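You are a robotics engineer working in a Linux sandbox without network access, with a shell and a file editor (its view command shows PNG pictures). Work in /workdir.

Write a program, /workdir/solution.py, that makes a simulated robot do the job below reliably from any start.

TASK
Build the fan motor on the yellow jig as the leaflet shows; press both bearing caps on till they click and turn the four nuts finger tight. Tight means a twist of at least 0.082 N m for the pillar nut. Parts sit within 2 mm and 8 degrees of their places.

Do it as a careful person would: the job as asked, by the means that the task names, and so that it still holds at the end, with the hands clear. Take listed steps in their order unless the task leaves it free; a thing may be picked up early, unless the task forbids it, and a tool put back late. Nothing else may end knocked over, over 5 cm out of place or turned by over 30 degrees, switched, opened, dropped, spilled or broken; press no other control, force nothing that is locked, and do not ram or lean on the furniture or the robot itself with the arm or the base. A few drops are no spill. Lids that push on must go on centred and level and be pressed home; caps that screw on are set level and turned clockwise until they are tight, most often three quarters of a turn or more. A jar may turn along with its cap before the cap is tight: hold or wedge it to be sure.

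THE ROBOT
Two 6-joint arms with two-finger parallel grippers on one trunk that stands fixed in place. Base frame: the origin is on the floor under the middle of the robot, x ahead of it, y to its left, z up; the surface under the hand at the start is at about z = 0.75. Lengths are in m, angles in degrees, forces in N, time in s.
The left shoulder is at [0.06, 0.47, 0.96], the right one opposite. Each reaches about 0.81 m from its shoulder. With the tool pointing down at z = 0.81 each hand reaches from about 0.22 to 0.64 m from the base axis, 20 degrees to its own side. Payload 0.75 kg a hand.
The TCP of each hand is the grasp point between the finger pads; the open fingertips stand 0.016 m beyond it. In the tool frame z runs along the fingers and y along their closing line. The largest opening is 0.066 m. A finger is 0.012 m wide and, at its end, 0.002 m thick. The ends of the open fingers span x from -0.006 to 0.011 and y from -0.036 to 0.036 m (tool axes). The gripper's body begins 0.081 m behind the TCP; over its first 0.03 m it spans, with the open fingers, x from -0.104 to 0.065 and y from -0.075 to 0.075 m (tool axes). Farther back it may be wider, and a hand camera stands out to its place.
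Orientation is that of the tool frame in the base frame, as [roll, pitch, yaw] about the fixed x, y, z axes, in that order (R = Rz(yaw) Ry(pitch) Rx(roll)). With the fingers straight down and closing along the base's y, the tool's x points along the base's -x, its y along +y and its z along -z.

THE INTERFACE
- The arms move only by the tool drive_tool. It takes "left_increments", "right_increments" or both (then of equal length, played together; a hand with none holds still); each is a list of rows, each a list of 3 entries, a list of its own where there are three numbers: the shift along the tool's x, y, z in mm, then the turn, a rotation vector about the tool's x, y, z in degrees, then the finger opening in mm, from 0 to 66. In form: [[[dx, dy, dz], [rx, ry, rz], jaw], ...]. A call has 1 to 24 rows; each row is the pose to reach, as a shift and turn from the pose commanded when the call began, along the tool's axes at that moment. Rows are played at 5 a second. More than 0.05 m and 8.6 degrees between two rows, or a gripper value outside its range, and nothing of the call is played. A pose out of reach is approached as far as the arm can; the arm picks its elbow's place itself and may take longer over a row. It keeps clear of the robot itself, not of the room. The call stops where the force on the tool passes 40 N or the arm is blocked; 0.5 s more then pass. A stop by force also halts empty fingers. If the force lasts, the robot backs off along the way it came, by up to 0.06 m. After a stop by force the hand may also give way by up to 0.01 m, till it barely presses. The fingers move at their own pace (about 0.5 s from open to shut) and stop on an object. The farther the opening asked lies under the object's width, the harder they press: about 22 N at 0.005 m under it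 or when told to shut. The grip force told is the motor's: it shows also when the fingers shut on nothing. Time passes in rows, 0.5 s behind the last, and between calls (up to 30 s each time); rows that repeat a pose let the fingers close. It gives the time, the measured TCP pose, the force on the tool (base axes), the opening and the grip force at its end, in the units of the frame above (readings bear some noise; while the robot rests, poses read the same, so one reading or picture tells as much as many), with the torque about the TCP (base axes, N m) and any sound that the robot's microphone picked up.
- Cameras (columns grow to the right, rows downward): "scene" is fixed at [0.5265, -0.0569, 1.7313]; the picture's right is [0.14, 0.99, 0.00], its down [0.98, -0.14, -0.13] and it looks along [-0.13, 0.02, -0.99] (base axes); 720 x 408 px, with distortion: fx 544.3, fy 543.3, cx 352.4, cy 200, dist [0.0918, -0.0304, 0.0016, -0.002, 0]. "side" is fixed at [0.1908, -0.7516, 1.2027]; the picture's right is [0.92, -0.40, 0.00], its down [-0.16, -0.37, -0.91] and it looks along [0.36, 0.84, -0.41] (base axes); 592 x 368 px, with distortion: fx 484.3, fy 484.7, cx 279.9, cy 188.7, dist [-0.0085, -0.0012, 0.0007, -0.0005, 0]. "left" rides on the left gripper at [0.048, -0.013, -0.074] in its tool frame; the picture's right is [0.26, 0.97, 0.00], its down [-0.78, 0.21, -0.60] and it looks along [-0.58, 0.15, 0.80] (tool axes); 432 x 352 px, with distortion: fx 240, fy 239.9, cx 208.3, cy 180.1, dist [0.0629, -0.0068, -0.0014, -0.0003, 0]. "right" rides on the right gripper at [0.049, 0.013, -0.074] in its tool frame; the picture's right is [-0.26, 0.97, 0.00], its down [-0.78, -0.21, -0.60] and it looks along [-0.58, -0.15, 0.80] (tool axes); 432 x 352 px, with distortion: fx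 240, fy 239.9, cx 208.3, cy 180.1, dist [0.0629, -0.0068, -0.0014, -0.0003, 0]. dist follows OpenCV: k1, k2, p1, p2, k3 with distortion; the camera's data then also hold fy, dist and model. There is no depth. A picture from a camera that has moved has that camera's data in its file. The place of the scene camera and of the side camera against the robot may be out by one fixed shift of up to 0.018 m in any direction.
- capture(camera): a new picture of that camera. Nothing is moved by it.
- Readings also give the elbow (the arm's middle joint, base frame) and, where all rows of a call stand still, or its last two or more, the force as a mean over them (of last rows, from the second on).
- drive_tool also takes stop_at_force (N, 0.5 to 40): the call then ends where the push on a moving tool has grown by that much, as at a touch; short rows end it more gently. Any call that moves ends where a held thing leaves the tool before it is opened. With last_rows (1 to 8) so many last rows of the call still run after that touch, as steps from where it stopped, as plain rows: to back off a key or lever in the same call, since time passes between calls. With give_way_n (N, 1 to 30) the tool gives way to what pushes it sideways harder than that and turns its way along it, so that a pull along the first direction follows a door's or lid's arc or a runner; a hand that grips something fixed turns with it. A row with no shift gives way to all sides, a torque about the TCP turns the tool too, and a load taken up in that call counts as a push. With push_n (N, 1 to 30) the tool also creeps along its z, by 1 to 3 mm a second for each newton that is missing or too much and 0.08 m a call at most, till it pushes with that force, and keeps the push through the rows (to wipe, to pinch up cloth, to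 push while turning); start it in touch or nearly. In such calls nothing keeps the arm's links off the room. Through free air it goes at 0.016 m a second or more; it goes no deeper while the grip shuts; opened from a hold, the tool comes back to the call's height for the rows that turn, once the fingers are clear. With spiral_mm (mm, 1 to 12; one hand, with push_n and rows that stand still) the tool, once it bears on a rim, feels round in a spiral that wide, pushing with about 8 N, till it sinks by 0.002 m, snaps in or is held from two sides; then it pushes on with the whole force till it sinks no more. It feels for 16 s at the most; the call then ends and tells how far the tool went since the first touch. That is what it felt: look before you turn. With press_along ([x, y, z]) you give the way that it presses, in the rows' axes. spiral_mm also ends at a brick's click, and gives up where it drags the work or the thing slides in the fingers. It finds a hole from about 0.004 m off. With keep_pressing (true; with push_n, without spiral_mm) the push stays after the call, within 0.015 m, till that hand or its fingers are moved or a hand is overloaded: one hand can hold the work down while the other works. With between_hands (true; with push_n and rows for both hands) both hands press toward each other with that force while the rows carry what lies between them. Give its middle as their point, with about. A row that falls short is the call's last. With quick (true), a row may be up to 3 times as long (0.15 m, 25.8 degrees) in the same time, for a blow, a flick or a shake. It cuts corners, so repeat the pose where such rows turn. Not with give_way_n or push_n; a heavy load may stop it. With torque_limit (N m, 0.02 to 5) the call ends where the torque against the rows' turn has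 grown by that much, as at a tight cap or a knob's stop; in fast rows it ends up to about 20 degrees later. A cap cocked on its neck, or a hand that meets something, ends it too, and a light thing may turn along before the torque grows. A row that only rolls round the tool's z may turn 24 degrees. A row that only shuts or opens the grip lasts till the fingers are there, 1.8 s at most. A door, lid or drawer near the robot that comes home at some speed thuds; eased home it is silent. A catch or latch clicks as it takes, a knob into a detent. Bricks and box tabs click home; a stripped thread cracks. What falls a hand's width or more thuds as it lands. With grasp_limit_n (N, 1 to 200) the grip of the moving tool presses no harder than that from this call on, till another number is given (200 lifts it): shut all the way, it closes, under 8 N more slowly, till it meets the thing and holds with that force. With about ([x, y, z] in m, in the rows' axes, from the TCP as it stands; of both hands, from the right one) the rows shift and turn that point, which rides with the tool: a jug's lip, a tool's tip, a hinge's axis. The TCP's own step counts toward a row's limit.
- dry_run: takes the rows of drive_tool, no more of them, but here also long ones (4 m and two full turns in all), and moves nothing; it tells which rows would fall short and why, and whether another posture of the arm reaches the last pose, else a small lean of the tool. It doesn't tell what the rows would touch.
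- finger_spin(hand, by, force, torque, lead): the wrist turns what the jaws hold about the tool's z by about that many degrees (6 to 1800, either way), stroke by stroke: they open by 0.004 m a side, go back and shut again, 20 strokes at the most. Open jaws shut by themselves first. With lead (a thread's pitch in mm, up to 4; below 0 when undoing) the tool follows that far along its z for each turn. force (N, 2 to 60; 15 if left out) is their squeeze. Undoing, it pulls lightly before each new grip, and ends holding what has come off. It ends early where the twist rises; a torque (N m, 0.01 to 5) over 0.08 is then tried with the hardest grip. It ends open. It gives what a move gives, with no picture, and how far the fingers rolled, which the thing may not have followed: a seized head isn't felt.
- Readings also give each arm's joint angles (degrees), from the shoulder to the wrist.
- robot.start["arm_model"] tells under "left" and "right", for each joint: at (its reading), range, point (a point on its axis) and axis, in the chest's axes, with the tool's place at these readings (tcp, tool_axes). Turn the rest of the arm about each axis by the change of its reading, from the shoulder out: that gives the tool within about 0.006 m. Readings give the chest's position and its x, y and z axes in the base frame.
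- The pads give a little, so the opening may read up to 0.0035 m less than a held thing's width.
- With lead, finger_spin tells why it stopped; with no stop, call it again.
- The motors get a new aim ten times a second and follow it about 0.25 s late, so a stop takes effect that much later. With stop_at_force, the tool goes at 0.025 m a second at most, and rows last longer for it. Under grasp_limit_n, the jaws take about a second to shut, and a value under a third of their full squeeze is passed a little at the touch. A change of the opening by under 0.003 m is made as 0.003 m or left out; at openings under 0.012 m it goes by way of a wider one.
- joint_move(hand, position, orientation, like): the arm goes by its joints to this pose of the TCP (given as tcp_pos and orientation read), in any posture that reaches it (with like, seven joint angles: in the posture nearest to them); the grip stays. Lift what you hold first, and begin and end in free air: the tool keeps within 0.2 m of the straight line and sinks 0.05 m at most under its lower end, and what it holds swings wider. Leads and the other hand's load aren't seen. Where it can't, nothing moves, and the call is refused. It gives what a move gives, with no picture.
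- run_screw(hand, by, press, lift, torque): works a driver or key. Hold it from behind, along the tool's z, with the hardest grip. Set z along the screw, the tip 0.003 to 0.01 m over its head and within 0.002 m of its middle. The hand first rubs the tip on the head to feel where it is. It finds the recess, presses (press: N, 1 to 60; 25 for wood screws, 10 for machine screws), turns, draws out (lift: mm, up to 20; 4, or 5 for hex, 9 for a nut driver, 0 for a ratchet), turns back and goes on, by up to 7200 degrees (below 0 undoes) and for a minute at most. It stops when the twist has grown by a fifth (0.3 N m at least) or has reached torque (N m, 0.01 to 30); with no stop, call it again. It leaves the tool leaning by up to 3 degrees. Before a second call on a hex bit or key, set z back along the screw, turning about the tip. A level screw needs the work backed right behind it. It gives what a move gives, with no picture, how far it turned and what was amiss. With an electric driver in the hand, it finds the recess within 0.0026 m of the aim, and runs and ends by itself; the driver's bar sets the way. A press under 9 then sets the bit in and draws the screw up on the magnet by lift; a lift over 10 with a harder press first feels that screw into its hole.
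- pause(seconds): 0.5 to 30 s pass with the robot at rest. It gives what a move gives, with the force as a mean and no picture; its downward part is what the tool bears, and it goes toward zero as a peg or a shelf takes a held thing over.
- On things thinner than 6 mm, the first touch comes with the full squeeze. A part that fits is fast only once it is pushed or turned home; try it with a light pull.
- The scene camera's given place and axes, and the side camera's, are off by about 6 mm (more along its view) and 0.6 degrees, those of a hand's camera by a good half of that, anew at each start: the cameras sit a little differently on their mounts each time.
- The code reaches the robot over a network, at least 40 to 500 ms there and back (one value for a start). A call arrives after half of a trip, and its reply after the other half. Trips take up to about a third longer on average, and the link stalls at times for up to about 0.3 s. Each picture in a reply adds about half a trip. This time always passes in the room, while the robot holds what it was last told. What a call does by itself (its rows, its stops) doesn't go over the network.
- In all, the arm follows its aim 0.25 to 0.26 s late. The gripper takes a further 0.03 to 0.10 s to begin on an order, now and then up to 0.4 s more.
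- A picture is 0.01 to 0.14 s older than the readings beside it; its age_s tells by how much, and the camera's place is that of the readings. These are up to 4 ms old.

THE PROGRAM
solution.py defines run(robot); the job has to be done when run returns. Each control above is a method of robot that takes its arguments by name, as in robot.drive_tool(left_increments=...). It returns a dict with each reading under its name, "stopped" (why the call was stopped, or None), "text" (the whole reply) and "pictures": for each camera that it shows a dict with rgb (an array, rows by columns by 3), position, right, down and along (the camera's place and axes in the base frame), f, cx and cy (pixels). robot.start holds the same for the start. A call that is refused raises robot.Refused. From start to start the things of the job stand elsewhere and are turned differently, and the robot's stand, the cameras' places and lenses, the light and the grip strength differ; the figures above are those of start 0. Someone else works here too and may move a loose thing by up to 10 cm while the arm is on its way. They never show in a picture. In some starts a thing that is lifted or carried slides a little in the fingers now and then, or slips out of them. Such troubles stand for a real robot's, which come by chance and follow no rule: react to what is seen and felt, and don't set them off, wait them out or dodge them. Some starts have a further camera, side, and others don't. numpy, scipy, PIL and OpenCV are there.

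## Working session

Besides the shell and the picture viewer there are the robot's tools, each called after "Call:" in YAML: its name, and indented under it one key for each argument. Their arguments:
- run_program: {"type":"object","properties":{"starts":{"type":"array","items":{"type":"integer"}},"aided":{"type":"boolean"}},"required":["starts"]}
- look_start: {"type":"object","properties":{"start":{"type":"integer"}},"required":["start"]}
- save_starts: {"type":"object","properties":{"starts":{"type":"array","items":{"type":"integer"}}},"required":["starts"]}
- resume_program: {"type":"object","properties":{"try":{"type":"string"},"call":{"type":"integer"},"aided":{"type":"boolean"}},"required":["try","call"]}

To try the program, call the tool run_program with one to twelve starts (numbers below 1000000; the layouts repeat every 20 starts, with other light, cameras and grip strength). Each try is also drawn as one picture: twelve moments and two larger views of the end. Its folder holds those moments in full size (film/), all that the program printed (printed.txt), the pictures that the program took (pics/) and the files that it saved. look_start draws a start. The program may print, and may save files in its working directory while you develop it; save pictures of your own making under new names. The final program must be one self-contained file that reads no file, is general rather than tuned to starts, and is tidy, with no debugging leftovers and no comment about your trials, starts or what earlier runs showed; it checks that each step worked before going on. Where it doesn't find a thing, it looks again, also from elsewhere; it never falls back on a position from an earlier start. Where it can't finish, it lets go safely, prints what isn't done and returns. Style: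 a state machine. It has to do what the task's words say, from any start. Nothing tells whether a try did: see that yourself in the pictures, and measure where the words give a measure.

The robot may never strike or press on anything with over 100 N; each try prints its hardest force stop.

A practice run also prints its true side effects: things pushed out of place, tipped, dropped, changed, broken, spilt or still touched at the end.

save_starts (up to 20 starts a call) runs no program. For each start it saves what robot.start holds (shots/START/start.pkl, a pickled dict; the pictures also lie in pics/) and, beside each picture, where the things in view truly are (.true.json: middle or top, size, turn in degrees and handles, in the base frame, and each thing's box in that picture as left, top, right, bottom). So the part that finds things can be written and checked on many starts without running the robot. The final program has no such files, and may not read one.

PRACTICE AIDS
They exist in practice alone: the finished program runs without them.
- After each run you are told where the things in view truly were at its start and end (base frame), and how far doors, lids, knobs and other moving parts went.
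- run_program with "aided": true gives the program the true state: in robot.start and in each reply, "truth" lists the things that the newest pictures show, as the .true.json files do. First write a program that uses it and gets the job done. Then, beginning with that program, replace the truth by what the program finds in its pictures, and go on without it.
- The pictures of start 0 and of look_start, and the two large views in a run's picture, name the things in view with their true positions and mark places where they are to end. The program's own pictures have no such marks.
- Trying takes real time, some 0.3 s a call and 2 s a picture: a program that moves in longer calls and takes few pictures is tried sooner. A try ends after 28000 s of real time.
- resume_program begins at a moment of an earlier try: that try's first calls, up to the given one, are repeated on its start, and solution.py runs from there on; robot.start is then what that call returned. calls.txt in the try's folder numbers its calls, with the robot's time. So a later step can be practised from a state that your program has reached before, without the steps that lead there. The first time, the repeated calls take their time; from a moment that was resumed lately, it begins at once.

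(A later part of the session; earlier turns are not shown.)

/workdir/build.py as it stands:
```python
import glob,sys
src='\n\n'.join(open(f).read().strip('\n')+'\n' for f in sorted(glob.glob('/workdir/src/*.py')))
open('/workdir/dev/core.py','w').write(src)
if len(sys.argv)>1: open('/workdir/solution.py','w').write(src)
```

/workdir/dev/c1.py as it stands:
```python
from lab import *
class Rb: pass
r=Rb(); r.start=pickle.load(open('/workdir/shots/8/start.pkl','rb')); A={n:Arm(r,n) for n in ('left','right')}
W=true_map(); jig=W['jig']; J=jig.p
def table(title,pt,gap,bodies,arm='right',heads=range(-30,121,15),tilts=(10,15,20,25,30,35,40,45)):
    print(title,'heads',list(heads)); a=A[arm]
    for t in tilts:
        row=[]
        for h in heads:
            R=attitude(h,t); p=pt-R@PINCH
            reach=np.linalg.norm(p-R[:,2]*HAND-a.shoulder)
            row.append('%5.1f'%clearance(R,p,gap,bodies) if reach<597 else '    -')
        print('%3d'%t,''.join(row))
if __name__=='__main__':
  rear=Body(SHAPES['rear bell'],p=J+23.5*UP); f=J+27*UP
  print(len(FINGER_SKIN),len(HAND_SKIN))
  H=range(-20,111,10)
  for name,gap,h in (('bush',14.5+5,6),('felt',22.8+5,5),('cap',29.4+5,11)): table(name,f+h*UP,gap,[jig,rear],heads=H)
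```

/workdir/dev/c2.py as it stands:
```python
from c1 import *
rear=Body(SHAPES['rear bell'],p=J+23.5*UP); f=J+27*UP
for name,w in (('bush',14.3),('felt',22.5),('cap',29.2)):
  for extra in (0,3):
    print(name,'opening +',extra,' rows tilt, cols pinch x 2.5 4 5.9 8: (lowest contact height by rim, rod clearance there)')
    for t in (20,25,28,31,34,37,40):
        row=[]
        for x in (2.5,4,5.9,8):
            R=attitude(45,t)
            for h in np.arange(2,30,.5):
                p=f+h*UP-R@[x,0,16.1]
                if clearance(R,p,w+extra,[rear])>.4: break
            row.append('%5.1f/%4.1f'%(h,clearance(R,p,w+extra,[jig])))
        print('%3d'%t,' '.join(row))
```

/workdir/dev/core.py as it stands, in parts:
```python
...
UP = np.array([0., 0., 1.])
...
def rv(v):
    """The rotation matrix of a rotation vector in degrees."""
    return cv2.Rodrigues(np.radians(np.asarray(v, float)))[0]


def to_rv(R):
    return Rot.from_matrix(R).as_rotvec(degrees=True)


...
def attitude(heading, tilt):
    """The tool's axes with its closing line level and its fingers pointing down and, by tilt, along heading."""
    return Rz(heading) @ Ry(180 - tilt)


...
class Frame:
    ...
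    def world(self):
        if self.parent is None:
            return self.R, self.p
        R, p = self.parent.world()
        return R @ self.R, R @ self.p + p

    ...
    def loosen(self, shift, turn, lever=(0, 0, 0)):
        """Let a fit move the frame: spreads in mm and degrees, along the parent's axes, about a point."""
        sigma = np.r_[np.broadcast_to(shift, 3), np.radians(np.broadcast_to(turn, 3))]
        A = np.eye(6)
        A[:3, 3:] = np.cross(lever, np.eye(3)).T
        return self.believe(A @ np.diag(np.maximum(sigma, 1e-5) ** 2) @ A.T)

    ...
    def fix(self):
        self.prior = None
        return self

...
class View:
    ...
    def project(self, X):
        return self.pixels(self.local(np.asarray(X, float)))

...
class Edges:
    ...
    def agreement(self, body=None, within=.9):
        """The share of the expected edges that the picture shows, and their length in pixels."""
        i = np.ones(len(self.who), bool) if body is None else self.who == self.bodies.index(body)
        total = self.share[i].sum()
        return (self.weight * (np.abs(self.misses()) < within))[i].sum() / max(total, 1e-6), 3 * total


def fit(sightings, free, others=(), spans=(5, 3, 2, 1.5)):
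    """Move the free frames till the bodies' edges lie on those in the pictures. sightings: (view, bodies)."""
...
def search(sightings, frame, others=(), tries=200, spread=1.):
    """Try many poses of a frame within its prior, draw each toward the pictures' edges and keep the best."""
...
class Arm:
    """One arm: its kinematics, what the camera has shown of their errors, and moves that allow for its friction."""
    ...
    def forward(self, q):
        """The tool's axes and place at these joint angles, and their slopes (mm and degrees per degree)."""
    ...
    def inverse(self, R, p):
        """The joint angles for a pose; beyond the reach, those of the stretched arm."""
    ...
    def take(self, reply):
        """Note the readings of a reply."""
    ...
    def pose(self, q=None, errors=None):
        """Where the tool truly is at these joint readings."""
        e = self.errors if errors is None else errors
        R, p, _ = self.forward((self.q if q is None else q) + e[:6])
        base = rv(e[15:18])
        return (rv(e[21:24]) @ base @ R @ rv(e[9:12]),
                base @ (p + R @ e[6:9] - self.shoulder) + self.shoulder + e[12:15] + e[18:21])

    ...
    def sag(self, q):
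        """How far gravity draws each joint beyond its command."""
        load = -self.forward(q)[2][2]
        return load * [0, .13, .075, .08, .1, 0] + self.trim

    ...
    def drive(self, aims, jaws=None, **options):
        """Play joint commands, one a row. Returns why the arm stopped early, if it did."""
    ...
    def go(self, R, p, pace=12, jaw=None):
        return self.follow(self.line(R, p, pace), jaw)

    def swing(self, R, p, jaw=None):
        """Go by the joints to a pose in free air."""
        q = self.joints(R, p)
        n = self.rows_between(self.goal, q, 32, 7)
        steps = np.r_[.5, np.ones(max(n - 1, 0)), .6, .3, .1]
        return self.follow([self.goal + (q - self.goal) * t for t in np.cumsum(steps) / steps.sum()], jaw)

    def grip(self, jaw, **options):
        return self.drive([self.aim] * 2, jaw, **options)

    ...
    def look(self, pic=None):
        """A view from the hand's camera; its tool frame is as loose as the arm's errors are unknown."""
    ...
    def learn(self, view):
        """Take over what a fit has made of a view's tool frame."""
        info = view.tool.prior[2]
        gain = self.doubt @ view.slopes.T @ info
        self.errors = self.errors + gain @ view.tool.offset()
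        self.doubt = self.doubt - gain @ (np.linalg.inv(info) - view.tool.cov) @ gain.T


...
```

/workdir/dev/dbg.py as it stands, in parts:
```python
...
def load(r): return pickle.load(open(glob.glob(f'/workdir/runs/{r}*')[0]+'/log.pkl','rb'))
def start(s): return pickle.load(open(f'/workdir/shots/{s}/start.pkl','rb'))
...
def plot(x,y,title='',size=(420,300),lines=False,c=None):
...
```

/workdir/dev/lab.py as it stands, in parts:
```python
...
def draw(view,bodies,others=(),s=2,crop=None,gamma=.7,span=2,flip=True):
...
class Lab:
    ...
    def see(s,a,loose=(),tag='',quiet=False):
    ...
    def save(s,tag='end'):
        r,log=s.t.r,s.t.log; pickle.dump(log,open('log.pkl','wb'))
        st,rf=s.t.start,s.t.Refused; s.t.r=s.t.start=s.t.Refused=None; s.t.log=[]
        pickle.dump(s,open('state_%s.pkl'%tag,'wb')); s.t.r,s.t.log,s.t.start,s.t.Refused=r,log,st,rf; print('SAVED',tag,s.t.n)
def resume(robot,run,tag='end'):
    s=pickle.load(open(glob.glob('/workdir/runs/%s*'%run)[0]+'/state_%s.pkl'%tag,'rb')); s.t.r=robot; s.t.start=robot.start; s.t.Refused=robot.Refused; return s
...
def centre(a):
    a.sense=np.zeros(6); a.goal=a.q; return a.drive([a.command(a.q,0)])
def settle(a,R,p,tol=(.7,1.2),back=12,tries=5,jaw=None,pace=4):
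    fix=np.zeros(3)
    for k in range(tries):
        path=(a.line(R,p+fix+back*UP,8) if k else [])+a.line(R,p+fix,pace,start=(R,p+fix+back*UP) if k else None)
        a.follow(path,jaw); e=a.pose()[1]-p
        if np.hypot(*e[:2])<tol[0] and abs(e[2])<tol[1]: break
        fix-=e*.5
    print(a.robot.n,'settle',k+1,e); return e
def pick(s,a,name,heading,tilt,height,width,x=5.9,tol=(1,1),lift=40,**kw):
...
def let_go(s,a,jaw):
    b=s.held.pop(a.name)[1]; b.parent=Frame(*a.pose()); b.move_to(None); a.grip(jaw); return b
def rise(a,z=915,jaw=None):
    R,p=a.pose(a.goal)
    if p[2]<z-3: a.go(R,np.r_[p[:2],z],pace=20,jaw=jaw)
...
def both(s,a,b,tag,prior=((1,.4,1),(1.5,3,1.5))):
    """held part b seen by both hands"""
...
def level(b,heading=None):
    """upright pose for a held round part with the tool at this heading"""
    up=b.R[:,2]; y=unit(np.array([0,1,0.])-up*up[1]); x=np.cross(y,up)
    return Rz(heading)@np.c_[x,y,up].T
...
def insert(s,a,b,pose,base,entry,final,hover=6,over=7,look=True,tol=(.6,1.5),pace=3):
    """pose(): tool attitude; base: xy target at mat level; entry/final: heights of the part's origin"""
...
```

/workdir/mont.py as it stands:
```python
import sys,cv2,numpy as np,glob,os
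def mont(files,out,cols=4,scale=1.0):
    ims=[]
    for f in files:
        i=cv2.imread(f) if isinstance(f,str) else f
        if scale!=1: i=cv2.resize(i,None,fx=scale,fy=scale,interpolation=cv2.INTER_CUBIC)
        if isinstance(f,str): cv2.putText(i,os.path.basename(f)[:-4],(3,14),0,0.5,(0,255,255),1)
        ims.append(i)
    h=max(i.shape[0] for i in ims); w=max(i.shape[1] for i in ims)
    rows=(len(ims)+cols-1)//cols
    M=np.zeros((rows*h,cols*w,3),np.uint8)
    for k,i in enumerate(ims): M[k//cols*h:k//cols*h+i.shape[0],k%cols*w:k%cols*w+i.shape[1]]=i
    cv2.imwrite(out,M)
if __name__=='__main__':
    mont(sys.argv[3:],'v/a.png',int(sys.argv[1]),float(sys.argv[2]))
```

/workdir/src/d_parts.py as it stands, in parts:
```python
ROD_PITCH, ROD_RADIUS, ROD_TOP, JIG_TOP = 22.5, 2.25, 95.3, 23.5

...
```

Call:
run_program:
  starts: [9,10]

```text
start 9: the program ran to its end; ended at 68 s after 41 calls; force stops 0; side effects: none; picture: runs/013_start9/film.png
truly, at the start (base frame, m): rear end bell middle [0.475, 0.075, 0.768], turned -90.0 degrees; front end bell middle [0.475, -0.195, 0.769], turned -90.0 degrees; stator middle [0.585, 0.075, 0.778], turned -90.0 degrees; armature middle [0.595, 0.165, 0.825], turned -90.0 degrees; nylon spacer middle [0.595, 0.215, 0.764], turned -90.0 degrees; shaft bush middle [0.455, 0.155, 0.763], turned -90.0 degrees; felt ring middle [0.455, 0.208, 0.762], turned -90.0 degrees; shaft bush middle [0.455, -0.275, 0.763], turned -90.0 degrees; felt ring middle [0.455, -0.328, 0.762], turned -90.0 degrees; fibre washer middle [0.57, -0.175, 0.769], turned -90.0 degrees; fibre washer middle [0.57, -0.223, 0.769], turned -90.0 degrees; fibre washer middle [0.57, -0.271, 0.769], turned -90.0 degrees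; fibre washer middle [0.57, -0.319, 0.769], turned -90.0 degrees; bearing cap middle [0.515, 0.175, 0.764], turned -90.0 degrees; bearing cap middle [0.515, -0.295, 0.764], turned -90.0 degrees; pillar nut middle [0.62, -0.175, 0.769], turned -90.0 degrees
truly, at the end (base frame, m): rear end bell middle [0.52, -0.06, 0.792], turned -90.0 degrees; front end bell middle [0.475, -0.195, 0.769], turned -90.0 degrees; stator middle [0.585, 0.075, 0.778], turned -90.0 degrees; armature middle [0.595, 0.165, 0.825], turned -90.0 degrees; nylon spacer middle [0.595, 0.215, 0.764], turned -90.0 degrees; shaft bush middle [0.455, 0.155, 0.763], turned -90.0 degrees; felt ring middle [0.455, 0.208, 0.762], turned -90.0 degrees; shaft bush middle [0.455, -0.275, 0.763], turned -90.0 degrees; felt ring middle [0.455, -0.328, 0.762], turned -90.0 degrees; fibre washer middle [0.57, -0.175, 0.769], turned -90.0 degrees; fibre washer middle [0.57, -0.223, 0.769], turned -90.0 degrees; fibre washer middle [0.57, -0.271, 0.769], turned -90.0 degrees; fibre washer middle [0.57, -0.319, 0.769], turned -90.0 degrees; bearing cap middle [0.515, 0.175, 0.764], turned -90.0 degrees; bearing cap middle [0.515, -0.295, 0.764], turned -90.0 degrees; pillar nut middle [0.62, -0.175, 0.769], turned -90.0 degrees
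left mount [ 53.63 -12.9  -75.21] 0.96 match 0.76
right mount [ 47.57   8.6  -67.71] 0.96 match 0.86
6 see pre 0.76 surprise [-0.12 -0.08 -2.06] [ 0.32 -0.1   0.19] ('rear bell', np.float64(0.82))
7 settle 1 [-0.43  0.45  0.48]
gap 57.1 21.9 [-0.71  0.79  0.03]
11 see up 0.73 surprise [0.13 0.17 0.03] [0.03 0.06 0.01] ('rear bell', np.float64(0.77))
in hand [11.46  0.   26.97] [ 9.35  0.09 26.78] [ 0.12  0.2  -0.44]
14 see ferry 0.69 surprise [-0.05 -0.62  0.28] [-0.06 -0.05 -0.03] ('rear bell', np.float64(0.76))
15 set err [-0.02  0.09  3.38] [-0.13 -0.    0.15] dq [-0.01 -0.42  0.1   0.11  0.22  0.01] F [-2.5  4.3  6.7] gap 57.1
[364.99   0.03 750.38]
16 open err [-0.37  1.46 -2.16] [0.34 0.17 0.19] dq [-0.02  0.21  0.    0.04  0.21  0.07] F [-1.48  2.93  2.42] gap 66.0
22 see pre 0.79 surprise [-2.68 -0.65 -0.25] [0.22 0.18 0.63] ('rear bell', np.float64(0.84))
23 settle 1 [-0.15  0.88  0.82]
gap 57.1 21.6 [ 0.    0.38 -0.03]
27 see up 0.8 surprise [ 0.3  -0.19  0.23] [ 0.    0.   -0.02] ('rear bell', np.float64(0.82))
in hand [ 9.69  0.   26.22] [ 9.3   0.   26.01] [-0.47  0.39  0.13]
30 see over 0.8 surprise [-0.02 -0.23 -0.39] [0.01 0.18 0.08] ('rear bell', np.float64(0.79))
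34 settle 4 [ 0.42 -0.14  0.4 ]
36 both hov 0.78/0.77 0.73/0.69 sur [0.01 0.21 0.06] slid [-0.08  0.01  0.15] [ 0.09 -0.12  0.04] at [ -0.11  -0.68 101.64] [-0.31  0.15 -0.2 ]
37 down [-0.45 -0.2  88.21] want 88.3 [2.7 2.8 0.3]
38 home [-0.08 -0.22 24.61] want 23.5 [-2.4 -2.5  4.7]
39 open err [0.27 0.73 1.12] [ 0.26 -0.02 -0.11] dq [-0.01 -0.04 -0.13  0.15 -0.01  0.06] F [ 0.11 -0.19  2.57] gap 66.0
41 see done 0.81 surprise [0.36 0.1  0.18] [0.03 0.04 0.03] ('rear bell', np.float64(0.75))
[-0.26 -0.59 24.21] [ 0.01  0.05 -0.23]
SAVED end 41

start 10: the program ran to its end; ended at 87 s after 51 calls; force stops 0; side effects: none; picture: runs/013_start10/film.png
truly, at the start (base frame, m): rear end bell middle [0.475, 0.075, 0.768], turned -90.0 degrees; front end bell middle [0.475, -0.195, 0.769], turned -90.0 degrees; stator middle [0.585, 0.075, 0.778], turned -90.0 degrees; armature middle [0.595, 0.165, 0.825], turned -90.0 degrees; nylon spacer middle [0.595, 0.215, 0.764], turned -90.0 degrees; shaft bush middle [0.455, 0.155, 0.763], turned -90.0 degrees; felt ring middle [0.455, 0.208, 0.762], turned -90.0 degrees; shaft bush middle [0.455, -0.275, 0.763], turned -90.0 degrees; felt ring middle [0.455, -0.328, 0.762], turned -90.0 degrees; fibre washer middle [0.57, -0.175, 0.769], turned -90.0 degrees; fibre washer middle [0.57, -0.223, 0.769], turned -90.0 degrees; fibre washer middle [0.57, -0.271, 0.769], turned -90.0 degrees; fibre washer middle [0.57, -0.319, 0.769], turned -90.0 degrees; bearing cap middle [0.515, 0.175, 0.764], turned -90.0 degrees; bearing cap middle [0.515, -0.295, 0.764], turned -90.0 degrees; pillar nut middle [0.62, -0.175, 0.769], turned -90.0 degrees
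truly, at the end (base frame, m): rear end bell middle [0.52, -0.059, 0.792], turned -90.0 degrees; front end bell middle [0.475, -0.195, 0.769], turned -90.0 degrees; stator middle [0.585, 0.075, 0.778], turned -90.0 degrees; armature middle [0.595, 0.165, 0.825], turned -90.0 degrees; nylon spacer middle [0.595, 0.215, 0.764], turned -90.0 degrees; shaft bush middle [0.455, 0.155, 0.763], turned -90.0 degrees; felt ring middle [0.455, 0.208, 0.762], turned -90.0 degrees; shaft bush middle [0.455, -0.275, 0.763], turned -90.0 degrees; felt ring middle [0.455, -0.328, 0.762], turned -90.0 degrees; fibre washer middle [0.57, -0.175, 0.769], turned -90.0 degrees; fibre washer middle [0.57, -0.223, 0.769], turned -90.0 degrees; fibre washer middle [0.57, -0.271, 0.769], turned -90.0 degrees; fibre washer middle [0.57, -0.319, 0.769], turned -90.0 degrees; bearing cap middle [0.515, 0.175, 0.764], turned -90.0 degrees; bearing cap middle [0.515, -0.295, 0.764], turned -90.0 degrees; pillar nut middle [0.62, -0.175, 0.769], turned -90.0 degrees
left mount [ 51.5  -13.72 -77.63] 0.97 match 0.73
right mount [ 50.04  11.92 -71.18] 0.94 match 0.77
6 see pre 0.76 surprise [ 0.91 -3.27 -2.43] [ 0.17 -0.12 -0.2 ] ('rear bell', np.float64(0.81))
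11 settle 5 [0.02 0.92 0.15]
gap 57.0 25.1 [ 0.21 -0.12 -0.16]
15 see up 0.71 surprise [ 0.18 -0.12 -0.63] [-0.02  0.04 -0.04] ('rear bell', np.float64(0.76))
in hand [ 9.39  0.   25.87] [ 8.84  0.07 25.53] [-0.32  0.23 -0.41]
18 see ferry 0.68 surprise [-0.26  1.43 -0.09] [ 0.06 -0.07  0.1 ] ('rear bell', np.float64(0.75))
19 set err [ 1.04 -0.66  3.51] [-0.1  -0.2   0.01] dq [-0.02 -0.27 -0.18 -0.08  0.27 -0.08] F [-2.   5.9  5.7] gap 57.0
[366.13  -0.7  750.52]
20 open err [ 0.6  -1.87  1.35] [-0.46 -0.09  0.01] dq [-0.01 -0.05 -0.18  0.06 -0.23  0.06] F [-1.8   3.03  2.14] gap 65.9
26 see pre 0.73 surprise [ 5.72 -5.75 -0.73] [-0.08  0.96 -0.13] ('rear bell', np.float64(0.8))
31 settle 5 [-0.15  0.93 -0.72]
gap 57.0 24.9 [-1.3  -2.69 -0.3 ]
35 see up 0.7 surprise [ 0.17 -0.38  0.12] [-0.07 -0.   -0.09] ('rear bell', np.float64(0.75))
in hand [ 8.29  0.   25.52] [ 8.64 -0.03 24.3 ] [-0.17  0.2   0.53]
38 see over 0.7 surprise [ 0.22 -0.22 -2.16] [0.15 0.32 0.09] ('rear bell', np.float64(0.69))
40 settle 2 [-0.12  0.39 -0.51]
42 both hov 0.68/0.69 0.72/0.68 sur [ 0.2   0.13 -0.21] slid [-0.08  0.02  0.13] [-0.05 -0.04 -0.01] at [ -0.88   0.86 100.33] [0.13 0.17 0.04]
44 settle 2 [-0.29  0.16 -0.13]
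46 both hov 0.70/0.70 0.72/0.64 sur [0.12 0.07 0.01] slid [ 0.07  0.06 -0.09] [0.08 0.08 0.04] at [ -1.39   0.73 100.91] [ 0.1   0.37 -0.29]
47 down [-0.44  0.03 90.16] want 88.3 [1.3 0.6 1.7]
48 home [ 0.18  0.37 24.41] want 23.5 [-3.  -1.8  3.5]
49 open err [0.25 0.44 2.92] [ 0.08  0.15 -0.23] dq [-0.02 -0.04 -0.54  0.26  0.64 -0.08] F [-0.02  0.    0.25] gap 65.9
51 see done 0.73 surprise [ 0.32 -0.19 -0.31] [ 0.05  0.01 -0.03] ('rear bell', np.float64(0.72))
[-0.15  0.7  23.78] [ 0.12 -0.06 -0.03]
SAVED end 51
```

```bash
cd /workdir/dev && python c2.py | sed -n '9,16p;25,32p;41,48p'
```

```text
bush opening + 3  rows tilt, cols pinch x 2.5 4 5.9 8: (lowest contact height by rim, rod clearance there)
 20   5.5/-1.8   4.5/-1.2   2.5/-1.7   2.0/-2.1
 25   7.0/ 0.5   6.5/-0.9   3.5/-1.9   3.0/-2.2
 28   9.5/ 3.0   7.5/ 1.7   6.0/ 0.1   3.5/-1.6
 31  11.0/ 5.3   8.5/ 4.1   7.5/ 2.6   4.5/ 1.0
 34  12.0/ 7.3   9.5/ 6.2   8.5/ 4.8   5.5/ 3.3
 37  13.0/ 9.0  10.5/ 8.0   9.5/ 6.7   6.5/ 5.3
 40  14.0/ 9.6  12.5/ 9.5  10.0/ 8.4   9.0/ 7.1
felt opening + 3  rows tilt, cols pinch x 2.5 4 5.9 8: (lowest contact height by rim, rod clearance there)
 20   9.5/-1.7   7.0/-1.4   6.0/-1.9   3.5/-2.1
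 25  11.0/-0.3   8.0/-1.7   7.5/-1.8   4.5/-1.4
 28  11.5/ 1.7  11.0/ 0.5   8.0/-1.1   7.0/-1.9
 31  12.5/ 3.6  11.5/ 2.5   9.0/ 0.9   8.0/-0.6
 34  13.5/ 5.3  12.5/ 4.2  10.0/ 2.8   8.5/ 1.3
 37  14.5/ 6.7  13.5/ 5.7  10.5/ 4.4   9.5/ 3.1
 40  15.0/ 7.8  14.0/ 6.9  11.5/ 5.8  10.5/ 4.6
cap opening + 3  rows tilt, cols pinch x 2.5 4 5.9 8: (lowest contact height by rim, rod clearance there)
 20  11.5/-1.7  11.0/-1.4   8.0/-1.9   7.5/-2.2
 25  12.5/-1.0  12.0/-2.2  11.0/-1.8   8.5/-1.5
 28  13.5/ 0.7  12.5/-0.5  11.5/-2.1   9.0/-1.8
 31  14.0/ 2.3  13.5/ 1.1  12.5/-0.4   9.5/-2.1
 34  15.0/ 3.6  14.0/ 2.5  13.0/ 1.2  10.5/-0.4
 37  16.0/ 4.8  15.0/ 3.8  13.5/ 2.5  11.0/ 1.2
 40  16.5/ 5.7  15.5/ 4.8  14.5/ 3.7  11.5/ 2.5
```

```bash
cd /workdir && sed -i 's/95.3, 23.5$/95.3, 23.8/' src/d_parts.py && python build.py && cat >> dev/lab.py <<'EOF'
def check(s,b,tag,prior=((2,2,2),(4,4,.01)),arms=None):
    V=[a.look() for a in arms or (s.L,s.R)]; B=list(s.W.values()); fixed=[x for x in B if x is not b]
    if len(V)>1: V[0].screens,V[1].screens=V[0].screens+V[1].screens,V[0].screens+V[1].screens
    for u in V: search([(u,fixed)],u.tool,others=B,tries=60); fit([(u,fixed)],[u.tool],others=B,spans=(3,2))
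    b.loosen(*prior); search([(u,[b]) for u in V],b,others=B,tries=200)
    e=fit([(u,B) for u in V],[u.tool for u in V]+[b],spans=(3,2,1.5))
    for u in V: u.arm.learn(u)
    print(s.t.n,'check',tag,*['%.2f/%.2f'%(x.agreement()[0],x.agreement(b)[0]) for x in e],'at',b.world()[1]-s.W['jig'].p,to_rv(b.world()[0]))
    c=lambda u:np.r_[u.project(b.world()[1]+5*UP)-[60,50],120,100]
    cv2.imwrite('o%03d_%s.png'%(s.t.n,tag),np.hstack([draw(u,B,s=5,crop=c(u)) for u in V]))
def drop_in(s,a,b,heading,z,width,final):
    J=s.W['jig'].p; T=lambda z:(level(b,heading),J+z*UP-level(b,heading)@b.p)
    rise(a,885); a.go(*T(112),pace=20); s.see(a,[b.loosen((1,.3,1),(2,4,2))],tag='over',quiet=True)
    a.go(*T(z+25),pace=12); both(s,a,b,'hov')
    settle(a,*T(z),tol=(.6,1),back=8); centre(a); both(s,a,b,'low'); print('F',a.force)
    let_go(s,a,width+4); a.go(a.pose(a.goal)[0],a.pose(a.goal)[1]+45*UP,pace=8); a.grip(45)
    b.R=np.eye(3); b.p=J+final*UP; check(s,b,b.name)
EOF
cat > solution.py <<'EOF'
import sys; sys.path.insert(0,'/workdir/dev')
from lab import *
def run(robot):
    s=resume(robot,'013_start9'); L,R,W=s.L,s.R,s.W; J=W['jig'].p
    W['rear bell'].fix(); rise(R,900); R.swing(attitude(60,25),np.array([475,-135,905.]))
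    b=pick(s,L,'bushL',-45,38,4.2,14.5,x=7.5,tol=(.8,.8))
    drop_in(s,L,b,-45,27.5+8-4.2,14.5,27)
    s.save()
EOF
```

```text
(no output)
```

Call:
resume_program:
  try: "013_start9"
  call: 41

```text
start 9: the program ran to its end; ended at 122 s after 34 calls; force stops 0; side effects: none; picture: runs/014_start9/film.png
truly, at the start (base frame, m): rear end bell middle [0.475, 0.075, 0.768], turned -90.0 degrees; front end bell middle [0.475, -0.195, 0.769], turned -90.0 degrees; stator middle [0.585, 0.075, 0.778], turned -90.0 degrees; armature middle [0.595, 0.165, 0.825], turned -90.0 degrees; nylon spacer middle [0.595, 0.215, 0.764], turned -90.0 degrees; shaft bush middle [0.455, 0.155, 0.763], turned -90.0 degrees; felt ring middle [0.455, 0.208, 0.762], turned -90.0 degrees; shaft bush middle [0.455, -0.275, 0.763], turned -90.0 degrees; felt ring middle [0.455, -0.328, 0.762], turned -90.0 degrees; fibre washer middle [0.57, -0.175, 0.769], turned -90.0 degrees; fibre washer middle [0.57, -0.223, 0.769], turned -90.0 degrees; fibre washer middle [0.57, -0.271, 0.769], turned -90.0 degrees; fibre washer middle [0.57, -0.319, 0.769], turned -90.0 degrees; bearing cap middle [0.515, 0.175, 0.764], turned -90.0 degrees; bearing cap middle [0.515, -0.295, 0.764], turned -90.0 degrees; pillar nut middle [0.62, -0.175, 0.769], turned -90.0 degrees
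truly, at the end (base frame, m): rear end bell middle [0.519, -0.06, 0.792], turned -90.0 degrees; front end bell middle [0.475, -0.195, 0.769], turned -90.0 degrees; stator middle [0.585, 0.075, 0.778], turned -90.0 degrees; armature middle [0.595, 0.165, 0.825], turned -90.0 degrees; nylon spacer middle [0.595, 0.215, 0.764], turned -90.0 degrees; shaft bush middle [0.519, -0.059, 0.792], turned -107.0 degrees; felt ring middle [0.455, 0.208, 0.762], turned -90.0 degrees; shaft bush middle [0.455, -0.275, 0.763], turned -90.0 degrees; felt ring middle [0.455, -0.328, 0.762], turned -90.0 degrees; fibre washer middle [0.57, -0.175, 0.769], turned -90.0 degrees; fibre washer middle [0.57, -0.223, 0.769], turned -90.0 degrees; fibre washer middle [0.57, -0.271, 0.769], turned -90.0 degrees; fibre washer middle [0.57, -0.319, 0.769], turned -90.0 degrees; bearing cap middle [0.515, 0.175, 0.764], turned -90.0 degrees; bearing cap middle [0.515, -0.295, 0.764], turned -90.0 degrees; pillar nut middle [0.62, -0.175, 0.769], turned -90.0 degrees
47 see pre 0.73 surprise [-0.31 -1.03  0.37] [ 0.    0.01 -0.13] ('bushL', np.float64(0.79))
52 settle 5 [-0.81 -0.59  0.6 ]
gap 13.899999999999999 21.6 [ 1.17 -0.86 -0.35]
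56 see up 0.74 surprise [-0.11  0.13  0.07] [ 0.08 -0.09  0.07] ('bushL', np.float64(0.71))
in hand [11.07  0.   19.74] [10.03  0.01 19.45] [0.64 1.21 0.27]
62 both hov 0.77/0.72 0.78/0.65 sur [-0.28 -0.09  0.23] slid [-0.19 -0.14  0.55] [ 0.19  0.64 -0.16] at [ 0.72 -0.96 57.55] [0.21 0.63 0.04]
67 settle 5 [ 1.01 -2.16  2.95]
70 both low 0.59/0.59 0.68/0.79 sur [-0.32  0.12  0.44] slid [-0.09 -0.01  0.33] [ 0.21  0.61 -0.18] at [ 0.75 -1.52 33.02] [-0.14  0.33 -0.11]
F [-1.   3.  -1.3]
75 check bushL 0.66/0.41 0.76/0.38 at [-0.63 -0.35 27.61] [ 0.31 -0.79  0.  ]
SAVED end 75
```

```bash
cd /workdir && python mont.py 1 0.7 runs/014_start9/o070_low.png runs/014_start9/o075_bushL.png; python - <<'EOF'
import pickle,numpy as np
np.set_printoptions(precision=1,suppress=True)
for n,k,kw,o in pickle.load(open('/workdir/runs/014_start9/log.pkl','rb')):
    if k=='drive_tool' and (47<n<54 or 60<n<70): print(n,len(kw['left_increments']),np.array(o['left_tcp_pos'])*1000,o['left_wrist_force'],o['left_joint angles'])
EOF
```

```text
48 8 [442.7 151.1 774.3] [-1.9, 1.3, 2.3] [37.6, 32.2, 0.0, 113.3, 107.8, 5.8, -121.4]
49 9 [446.1 151.8 774.1] [-1.6, 2.4, 3.8] [37.5, 32.5, 0.0, 112.8, 107.5, 5.3, -120.8]
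50 9 [443.9 150.9 774.7] [-2.1, 1.5, 2.3] [37.7, 32.3, 0.0, 112.9, 103.1, 5.3, -116.6]
51 9 [443.4 149.8 773. ] [-2.4, 3.1, 3.3] [37.7, 32.6, 0.0, 112.9, 106.3, 5.6, -119.6]
52 9 [443.  150.3 774.3] [-0.9, 0.2, 2.6] [37.7, 32.4, 0.0, 113.2, 109.3, 5.7, -123.0]
53 1 [443.5 150.2 774.5] [1.1, -1.1, -2.0] [37.7, 32.4, 0.0, 113.2, 111.3, 5.7, -125.0]
63 9 [513.3 -59.5 807.7] [-0.2, -0.6, 2.0] [51.2, 59.4, 0.0, 50.1, -11.7, 31.9, 7.6]
64 8 [512.4 -58.8 802.4] [-2.4, 3.0, 1.0] [51.2, 59.5, 0.0, 51.0, -11.9, 30.7, 7.7]
65 9 [513.9 -61.5 807.9] [0.1, -0.6, 1.5] [51.3, 59.5, 0.0, 50.1, -12.3, 31.1, 7.8]
66 8 [511.2 -59.  801.3] [-3.7, 4.8, 4.2] [51.3, 59.5, 0.0, 51.2, -12.5, 30.8, 8.4]
67 9 [513.3 -61.8 805.4] [1.3, -1.0, 1.6] [51.2, 59.6, 0.0, 50.5, -11.8, 30.4, 7.3]
68 1 [512.9 -61.3 804.4] [-1.0, 3.0, -1.3] [51.3, 59.6, 0.0, 50.5, -11.8, 30.7, 7.3]
```

View /workdir/v/a.png

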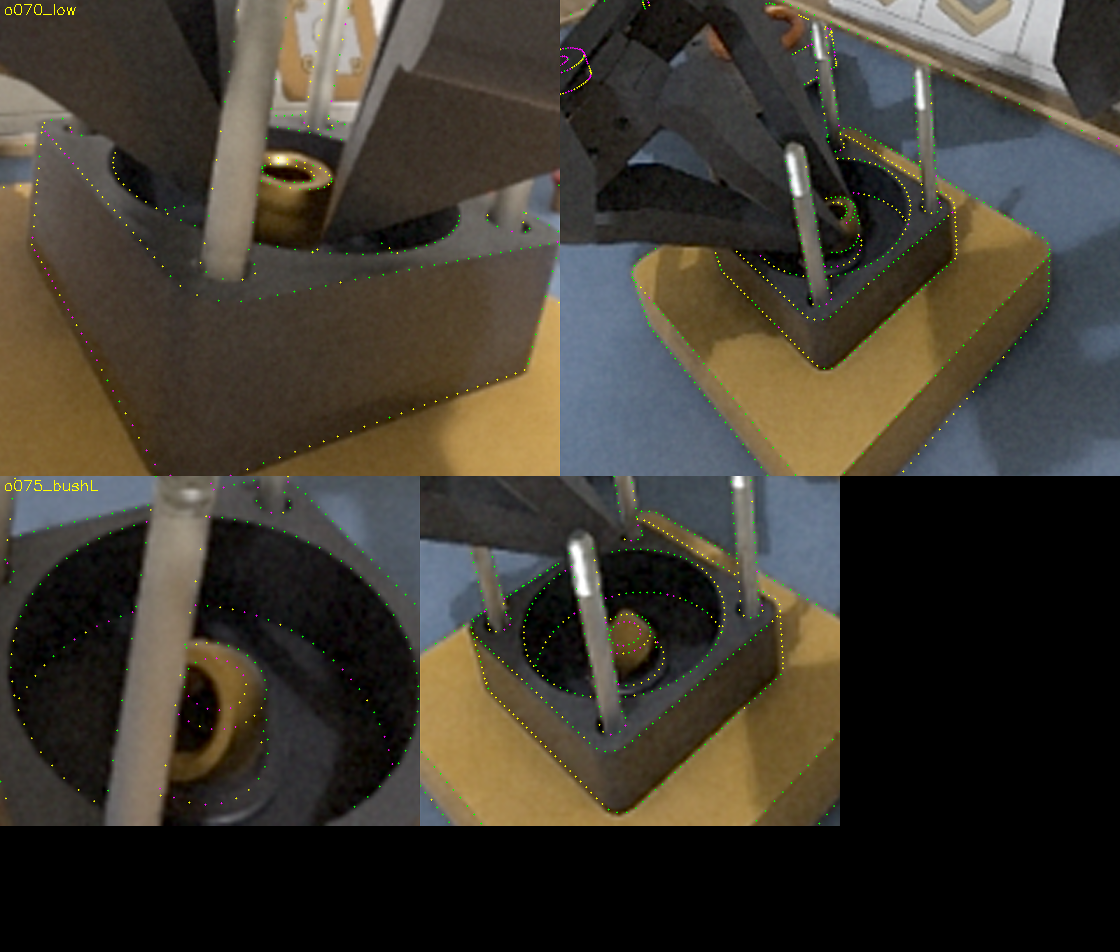

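```bash
cd /workdir/dev && cat > m1.py <<'EOF'
from lab import *
def series(runs,name):
    """rebuild aims; returns list of (n, t_end, aims[rows], q_end, force, jaws)"""
    class Rb: pass
    r=Rb(); r.start=pickle.load(open('/workdir/shots/8/start.pkl','rb')); a=Arm(r,name); out=[]; aim=None
    for run in runs:
      for n,k,kw,o in pickle.load(open(glob.glob('/workdir/runs/%s*'%run)[0]+'/log.pkl','rb')):
        if k=='capture': continue
        a.take(o); aims=[]
        if k=='joint_move' and kw['hand']==name:
            aim=a.inverse(Rot.from_euler('xyz',kw['orientation'],degrees=True).as_matrix(),np.array(kw['position'])*1000)
        elif name+'_increments' in kw:
            A,b,_=a.forward(aim)
            aims=[a.inverse(A@rv(t),b+A@np.array(d)) for d,t,j in kw[name+'_increments']]; aim=aims[-1]
        if aim is not None: out.append((n,o['clock'],np.array(aims),aim,a.q.copy(),a.force))
    return a,out
if __name__=='__main__':
    a,S=series(['013_start9','014'],'left')
    for (n,t,aims,aim,q,F),prev in zip(S[1:],S):
        if 62<n<70:
            print(n,round(t-prev[1],2),'q-aim',q-aim,'sag',a.sag(q),'q',q)
            print((aims-prev[4]).T[[0,1,2,4]])
EOF
python m1.py
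```

```text
63 3.1 q-aim [-0.17  0.39 -0.03  0.44  0.87 -0.25] sag [0.   1.58 0.53 0.03 0.21 0.  ] q [ 51.19  59.29  50.16 -11.68  31.95   7.6 ]
[[ 0.15  0.15  0.16  0.16  0.17  0.17  0.17  0.17  0.18]
 [-0.59 -0.36 -0.12  0.13  0.39  0.66  0.82  0.9   0.93]
 [ 0.54  0.83  1.1   1.36  1.6   1.82  1.95  2.01  2.03]
 [-1.28 -1.88 -2.47 -3.06 -3.64 -4.21 -4.55 -4.72 -4.78]]
64 2.3 q-aim [-0.19  0.33  0.73  0.34 -0.01 -0.29] sag [0.   1.58 0.53 0.03 0.21 0.  ] q [ 51.18  59.41  51.08 -11.89  30.73   7.69]
[[ 0.19  0.2   0.2   0.19  0.19  0.18  0.18  0.18]
 [-2.35 -2.53 -2.59 -0.73 -0.47 -0.31 -0.23 -0.21]
 [ 0.1   0.14  0.15  0.17  0.18  0.18  0.19  0.19]
 [-0.28 -0.14 -0.09 -0.66 -0.93 -1.1  -1.18 -1.2 ]]
65 2.4 q-aim [-0.1   0.28  0.5  -0.02  0.29 -0.18] sag [0.   1.59 0.54 0.03 0.21 0.  ] q [ 51.3   59.43  50.17 -12.27  31.12   7.82]
[[ 0.22  0.22  0.23  0.23  0.23  0.22  0.22  0.22  0.21]
 [-2.29 -2.5  -2.61 -2.64 -0.79 -0.53 -0.37 -0.29 -0.26]
 [-1.19 -1.5  -1.61 -1.62 -1.51 -1.44 -1.42 -1.41 -1.41]
 [ 0.76  1.03  1.17  1.21  0.64  0.37  0.21  0.13  0.1 ]]
66 2.2 q-aim [-0.02  0.35  0.32 -0.12  0.57  0.24] sag [0.   1.58 0.53 0.03 0.21 0.  ] q [ 51.36  59.44  51.2  -12.5   30.8    8.4 ]
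[[ 0.1   0.1   0.1   0.1   0.09  0.09  0.08  0.08]
 [-2.4  -2.66 -2.74 -0.88 -0.62 -0.46 -0.38 -0.35]
 [ 0.44  0.63  0.7   0.71  0.72  0.72  0.71  0.71]
 [ 0.04  0.18  0.2  -0.37 -0.64 -0.79 -0.87 -0.9 ]]
67 2.5 q-aim [-0.07  0.35  0.6   0.52 -0.01 -0.71] sag [0.   1.58 0.54 0.03 0.22 0.  ] q [ 51.25  59.53  50.54 -11.77  30.44   7.33]
[[-0.   -0.02 -0.02 -0.03 -0.03 -0.04 -0.04 -0.04 -0.04]
 [-2.31 -2.51 -2.62 -2.65 -0.79 -0.53 -0.37 -0.28 -0.26]
 [-1.18 -1.29 -1.35 -1.37 -1.29 -1.25 -1.25 -1.25 -1.25]
 [ 0.24  0.55  0.71  0.76  0.19 -0.08 -0.24 -0.32 -0.34]]
68 0.8 q-aim [ 0.02  1.64  0.49  0.02  0.48 -0.01] sag [0.   1.58 0.54 0.03 0.21 0.  ] q [ 51.26  59.59  50.5  -11.78  30.7    7.32]
[[ 0.  ]
 [-1.58]
 [-0.54]
 [-0.22]]
```

```bash
cd /workdir && cat runs/005_start8/solution.py | head -50; cat dev/dbg.py | grep -n "def "; tail -n 30 runs/005_start8/printed.txt | cut -c1-170
```

```text
import sys,time; sys.path.insert(0,'/workdir/dev')
from arm import *
def run(robot):
    t0=time.time()
    L=Arm(robot,'left'); R=Arm(robot,'right')
    L.home(); R.home()
    L.go([0.33,0.25,1.0],tool(0))
    R.go([0.47,-0.11,0.93],tool(40,20))
    T=tool(40,15)
    R.go([0.49,-0.09,0.905],T)
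    q0=ik('right',R.p,R.R)
    rng=np.random.default_rng(0)
    def path(qs,tag): R.play([fk('right',q) for q in qs],hold=0,tag=tag)
    for k in range(6): path([q0],'still')
    for k in range(3):
        R.o=robot.pause(seconds=2); LOG.append(dict(kind='move',tag='pause',arm='right',cp=R.p,cR=R.R,o=R.o))
    off=np.array([-0.8,-2.5,1.5,1.5,1.5,1.5])
    for name,prof in (('one',[1,1,0]),('two',[1,1,.5,0]),('four',[1,1,.75,.5,.25,0]),('ease',[1,1,.6,.3,.12,.04,0]),('shake',[1,-.8,.6,-.45,.3,-.2,.12,-.06,0]),('onehold',[1,1,0,0,0,0])):
        for k in range(10):
            q=q0+rng.normal(0,0.2,6)
            path([q+off*a for a in prof],name)
    for j in (0,2,3,4):
        for k in range(8):
            q=q0.copy(); q[j]+=rng.normal(0,0.2); o=np.zeros(6); o[j]=off[j]
            path([q+o*a for a in (1,1,.5,0)],'single%d'%j)
    save()
    print('real',time.time()-t0, t0)
6:def draw(view,bodies,others=(),s=3,crop=None,gain=1.0,span=2):
16:def camframe(pic):
19:def load(r): return pickle.load(open(glob.glob(f'/workdir/runs/{r}*')[0]+'/log.pkl','rb'))
20:def start(s): return pickle.load(open(f'/workdir/shots/{s}/start.pkl','rb'))
21:def toolframe(o,n): return Frame(rpy(o[n+'_orientation']),np.array(o[n+'_tcp_pos'])*1000)
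22:def plot(x,y,title='',size=(420,300),lines=False,c=None):
26:    def ticks(a,b):
right_wrist_torque: [-0.08, 0.06, 0.0]
right_finger_gap: 0.066
right_finger_force: 0.1
right_joint angles: [38.3, -2.5, 0.0, 90.4, -0.1, 92.9, 38.1]
right_elbow: [0.0959, -0.441, 1.2619]
chest position: [-0.0002, -0.0001, 0.96]
chest axes: [[1.0, 0.0, 0.0], [0.0, 1.0, 0.0], [0.0, 0.0, 1.0]]
home [ 0.3296 -0.2573  1.0838] clock: 1.7
left_tcp_pos: [0.3441, 0.0654, 0.978]
left_orientation: [178.5, -1.4, 179.7]
left_wrist_force: [-4.3, 5.5, -1.5]
left_wrist_torque: [-0.12, -0.03, -0.03]
left_finger_gap: 0.066
left_finger_force: 0.1
left_joint angles: [54.8, 30.0, 0.0, 62.4, 0.3, 89.6, 54.4]
left_elbow: [0.1759, 0.3049, 1.1901]
right_tcp_pos: [0.3278, -0.2585, 1.0784]
right_orientation: [-178.9, -1.2, -179.9]
right_wrist_force: [-3.4, -1.9, -2.1]
right_wrist_torque: [0.12, -0.02, -0.01]
right_finger_gap: 0.066
right_finger_force: 0.0
right_joint angles: [38.3, -2.3, 0.0, 89.3, 0.0, 94.7, 38.1]
right_elbow: [0.097, -0.4411, 1.262]
chest position: [-0.0002, -0.0001, 0.96]
chest axes: [[1.0, 0.0, 0.0], [0.0, 1.0, 0.0], [0.0, 0.0, 1.0]]
left cmd [0.33 0.25 1.  ] err [-0.9  0.  -5.9] [ 1.1  1.3 -0. ] q [39.3, 0.3, 0.0, 102.5, 0.0, 79.1, 39.3] 4.1
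right cmd [ 0.47 -0.11  0.93] err [-2.5 -3.9 -9.6] [-0.8  1.1 -0.3] q [41.3, 27.3, 0.0, 80.0, -0.6, 54.0, 1.9] 7.1
right cmd [ 0.49  -0.09   0.905] err [-2.3 -4.1 -8.6] [-0.8  0.9 -0.1] q [41.5, 37.6, 0.0, 66.1, -0.5, 62.5, 1.7] 8.6
real 93.40481781959534 1798128827.9963121
```

```bash
cd /workdir && cat > solution.py <<'EOF'
import sys; sys.path.insert(0,'/workdir/dev')
from lab import *
def run(robot):
    s=resume(robot,'014'); L,R,W=s.L,s.R,s.W; J=W['jig'].p
    L.go(attitude(-45,38),J+[-5,5,110]); R.go(attitude(30,22),np.array([480,-200,860.]))
    D={}
    for a in (L,R):
        centre(a); c=a.aim.copy(); rec=[]
        tri=np.r_[np.arange(1,16),np.arange(14,-16,-1),np.arange(-14,16)]
        for k in tri:
            aim=c+k*np.array([.05,.13,.07,.06,.06,.06]); a.drive([aim]); rec.append(np.r_[aim,a.q,a.reply['clock']])
        for j,step in ((1,.13),(2,.07)):
          a.drive([c]); a.drive([c])
          for k in np.r_[np.arange(2,16),np.arange(13,-16,-2)]:
            aim=c.copy(); aim[j]+=k*step; a.drive([aim]); rec.append(np.r_[aim,a.q,a.reply['clock']])
        D[a.name]=np.array(rec)
    pickle.dump(D,open('ramp.pkl','wb'))
EOF
sed -n 22,40p dev/dbg.py
```

```text
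def plot(x,y,title='',size=(420,300),lines=False,c=None):
    w,h=size; im=np.full((h,w,3),255,np.uint8); x=np.asarray(x,float); Y=np.atleast_2d(np.asarray(y,float))
    x0,x1,y0,y1=x.min(),x.max()+1e-9,Y.min(),Y.max()+1e-9
    X=lambda v:(45+(v-x0)/(x1-x0)*(w-55)); Z=lambda v:(h-22-(v-y0)/(y1-y0)*(h-42))
    def ticks(a,b):
        s=10**np.floor(np.log10((b-a)/3)); s*=1 if (b-a)/s<8 else (2 if (b-a)/s<16 else 5); return np.arange(np.ceil(a/s),np.floor(b/s)+1)*s
    for t in ticks(x0,x1): cv2.line(im,(int(X(t)),15),(int(X(t)),h-20),(225,)*3); cv2.putText(im,'%g'%round(t,5),(int(X(t))-10,h-6),0,.35,(0,0,0))
    for t in ticks(y0,y1): cv2.line(im,(42,int(Z(t))),(w,int(Z(t))),(225,)*3); cv2.putText(im,'%g'%round(t,5),(2,int(Z(t))+4),0,.35,(0,0,0))
    for yy,col in zip(Y,[(0,0,220),(0,160,0),(220,0,0),(0,160,200),(200,0,200),(160,160,0)]):
        P=np.c_[X(x),Z(yy)].astype(np.int32)
        if lines: cv2.polylines(im,[P],False,col)
        for k,p in enumerate(P):
            if c is not None: t=(c[k]-np.min(c))/(np.ptp(c)+1e-9); col=(255*(1-t),0,255*t)
            cv2.circle(im,tuple(map(int,p)),2,col,-1)
    cv2.putText(im,title,(48,12),0,.42,(0,0,0)); return im
```

Call:
resume_program:
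  try: "014_start9"
  call: 75

```text
start 9: the program ran to its end; ended at 356 s after 278 calls; force stops 0; side effects: none; picture: runs/015_start9/film.png
truly, at the start (base frame, m): rear end bell middle [0.475, 0.075, 0.768], turned -90.0 degrees; front end bell middle [0.475, -0.195, 0.769], turned -90.0 degrees; stator middle [0.585, 0.075, 0.778], turned -90.0 degrees; armature middle [0.595, 0.165, 0.825], turned -90.0 degrees; nylon spacer middle [0.595, 0.215, 0.764], turned -90.0 degrees; shaft bush middle [0.455, 0.155, 0.763], turned -90.0 degrees; felt ring middle [0.455, 0.208, 0.762], turned -90.0 degrees; shaft bush middle [0.455, -0.275, 0.763], turned -90.0 degrees; felt ring middle [0.455, -0.328, 0.762], turned -90.0 degrees; fibre washer middle [0.57, -0.175, 0.769], turned -90.0 degrees; fibre washer middle [0.57, -0.223, 0.769], turned -90.0 degrees; fibre washer middle [0.57, -0.271, 0.769], turned -90.0 degrees; fibre washer middle [0.57, -0.319, 0.769], turned -90.0 degrees; bearing cap middle [0.515, 0.175, 0.764], turned -90.0 degrees; bearing cap middle [0.515, -0.295, 0.764], turned -90.0 degrees; pillar nut middle [0.62, -0.175, 0.769], turned -90.0 degrees
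truly, at the end (base frame, m): rear end bell middle [0.519, -0.06, 0.792], turned -89.0 degrees; front end bell middle [0.475, -0.195, 0.769], turned -90.0 degrees; stator middle [0.585, 0.075, 0.778], turned -90.0 degrees; armature middle [0.595, 0.165, 0.825], turned -90.0 degrees; nylon spacer middle [0.595, 0.215, 0.764], turned -90.0 degrees; shaft bush middle [0.519, -0.059, 0.792], turned -106.0 degrees; felt ring middle [0.455, 0.208, 0.762], turned -90.0 degrees; shaft bush middle [0.455, -0.275, 0.763], turned -90.0 degrees; felt ring middle [0.455, -0.328, 0.762], turned -90.0 degrees; fibre washer middle [0.57, -0.175, 0.769], turned -90.0 degrees; fibre washer middle [0.57, -0.223, 0.769], turned -90.0 degrees; fibre washer middle [0.57, -0.271, 0.769], turned -90.0 degrees; fibre washer middle [0.57, -0.319, 0.769], turned -90.0 degrees; bearing cap middle [0.515, 0.175, 0.764], turned -90.0 degrees; bearing cap middle [0.515, -0.295, 0.764], turned -90.0 degrees; pillar nut middle [0.62, -0.175, 0.769], turned -90.0 degrees
```

```bash
cd /workdir/dev && cat > m2.py <<'EOF'
import pickle,numpy as np,cv2
from dbg import plot
D=pickle.load(open('/workdir/runs/015_start9/ramp.pkl','rb'))
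rows=[]
for n in ('left','right'):
    d=D[n]; 
    ims=[plot(d[:75,j]-d[0,j],d[:75,6+j]-d[0,j],'%s q%d'%(n,j),(330,250),True,c=np.arange(75)) for j in range(6)]
    ims+=[plot(d[a:b,j]-d[0,j],d[a:b,6+j]-d[0,j],'%s single q%d'%(n,j),(330,250),True,c=np.arange(b-a)) for j,a,b in ((1,75,104),(2,104,133))]
    rows+=[np.hstack(ims[:4]),np.hstack(ims[4:])]
cv2.imwrite('/workdir/v/a.png',np.vstack(rows))
EOF
python m2.py
```

```text
(no output)
```

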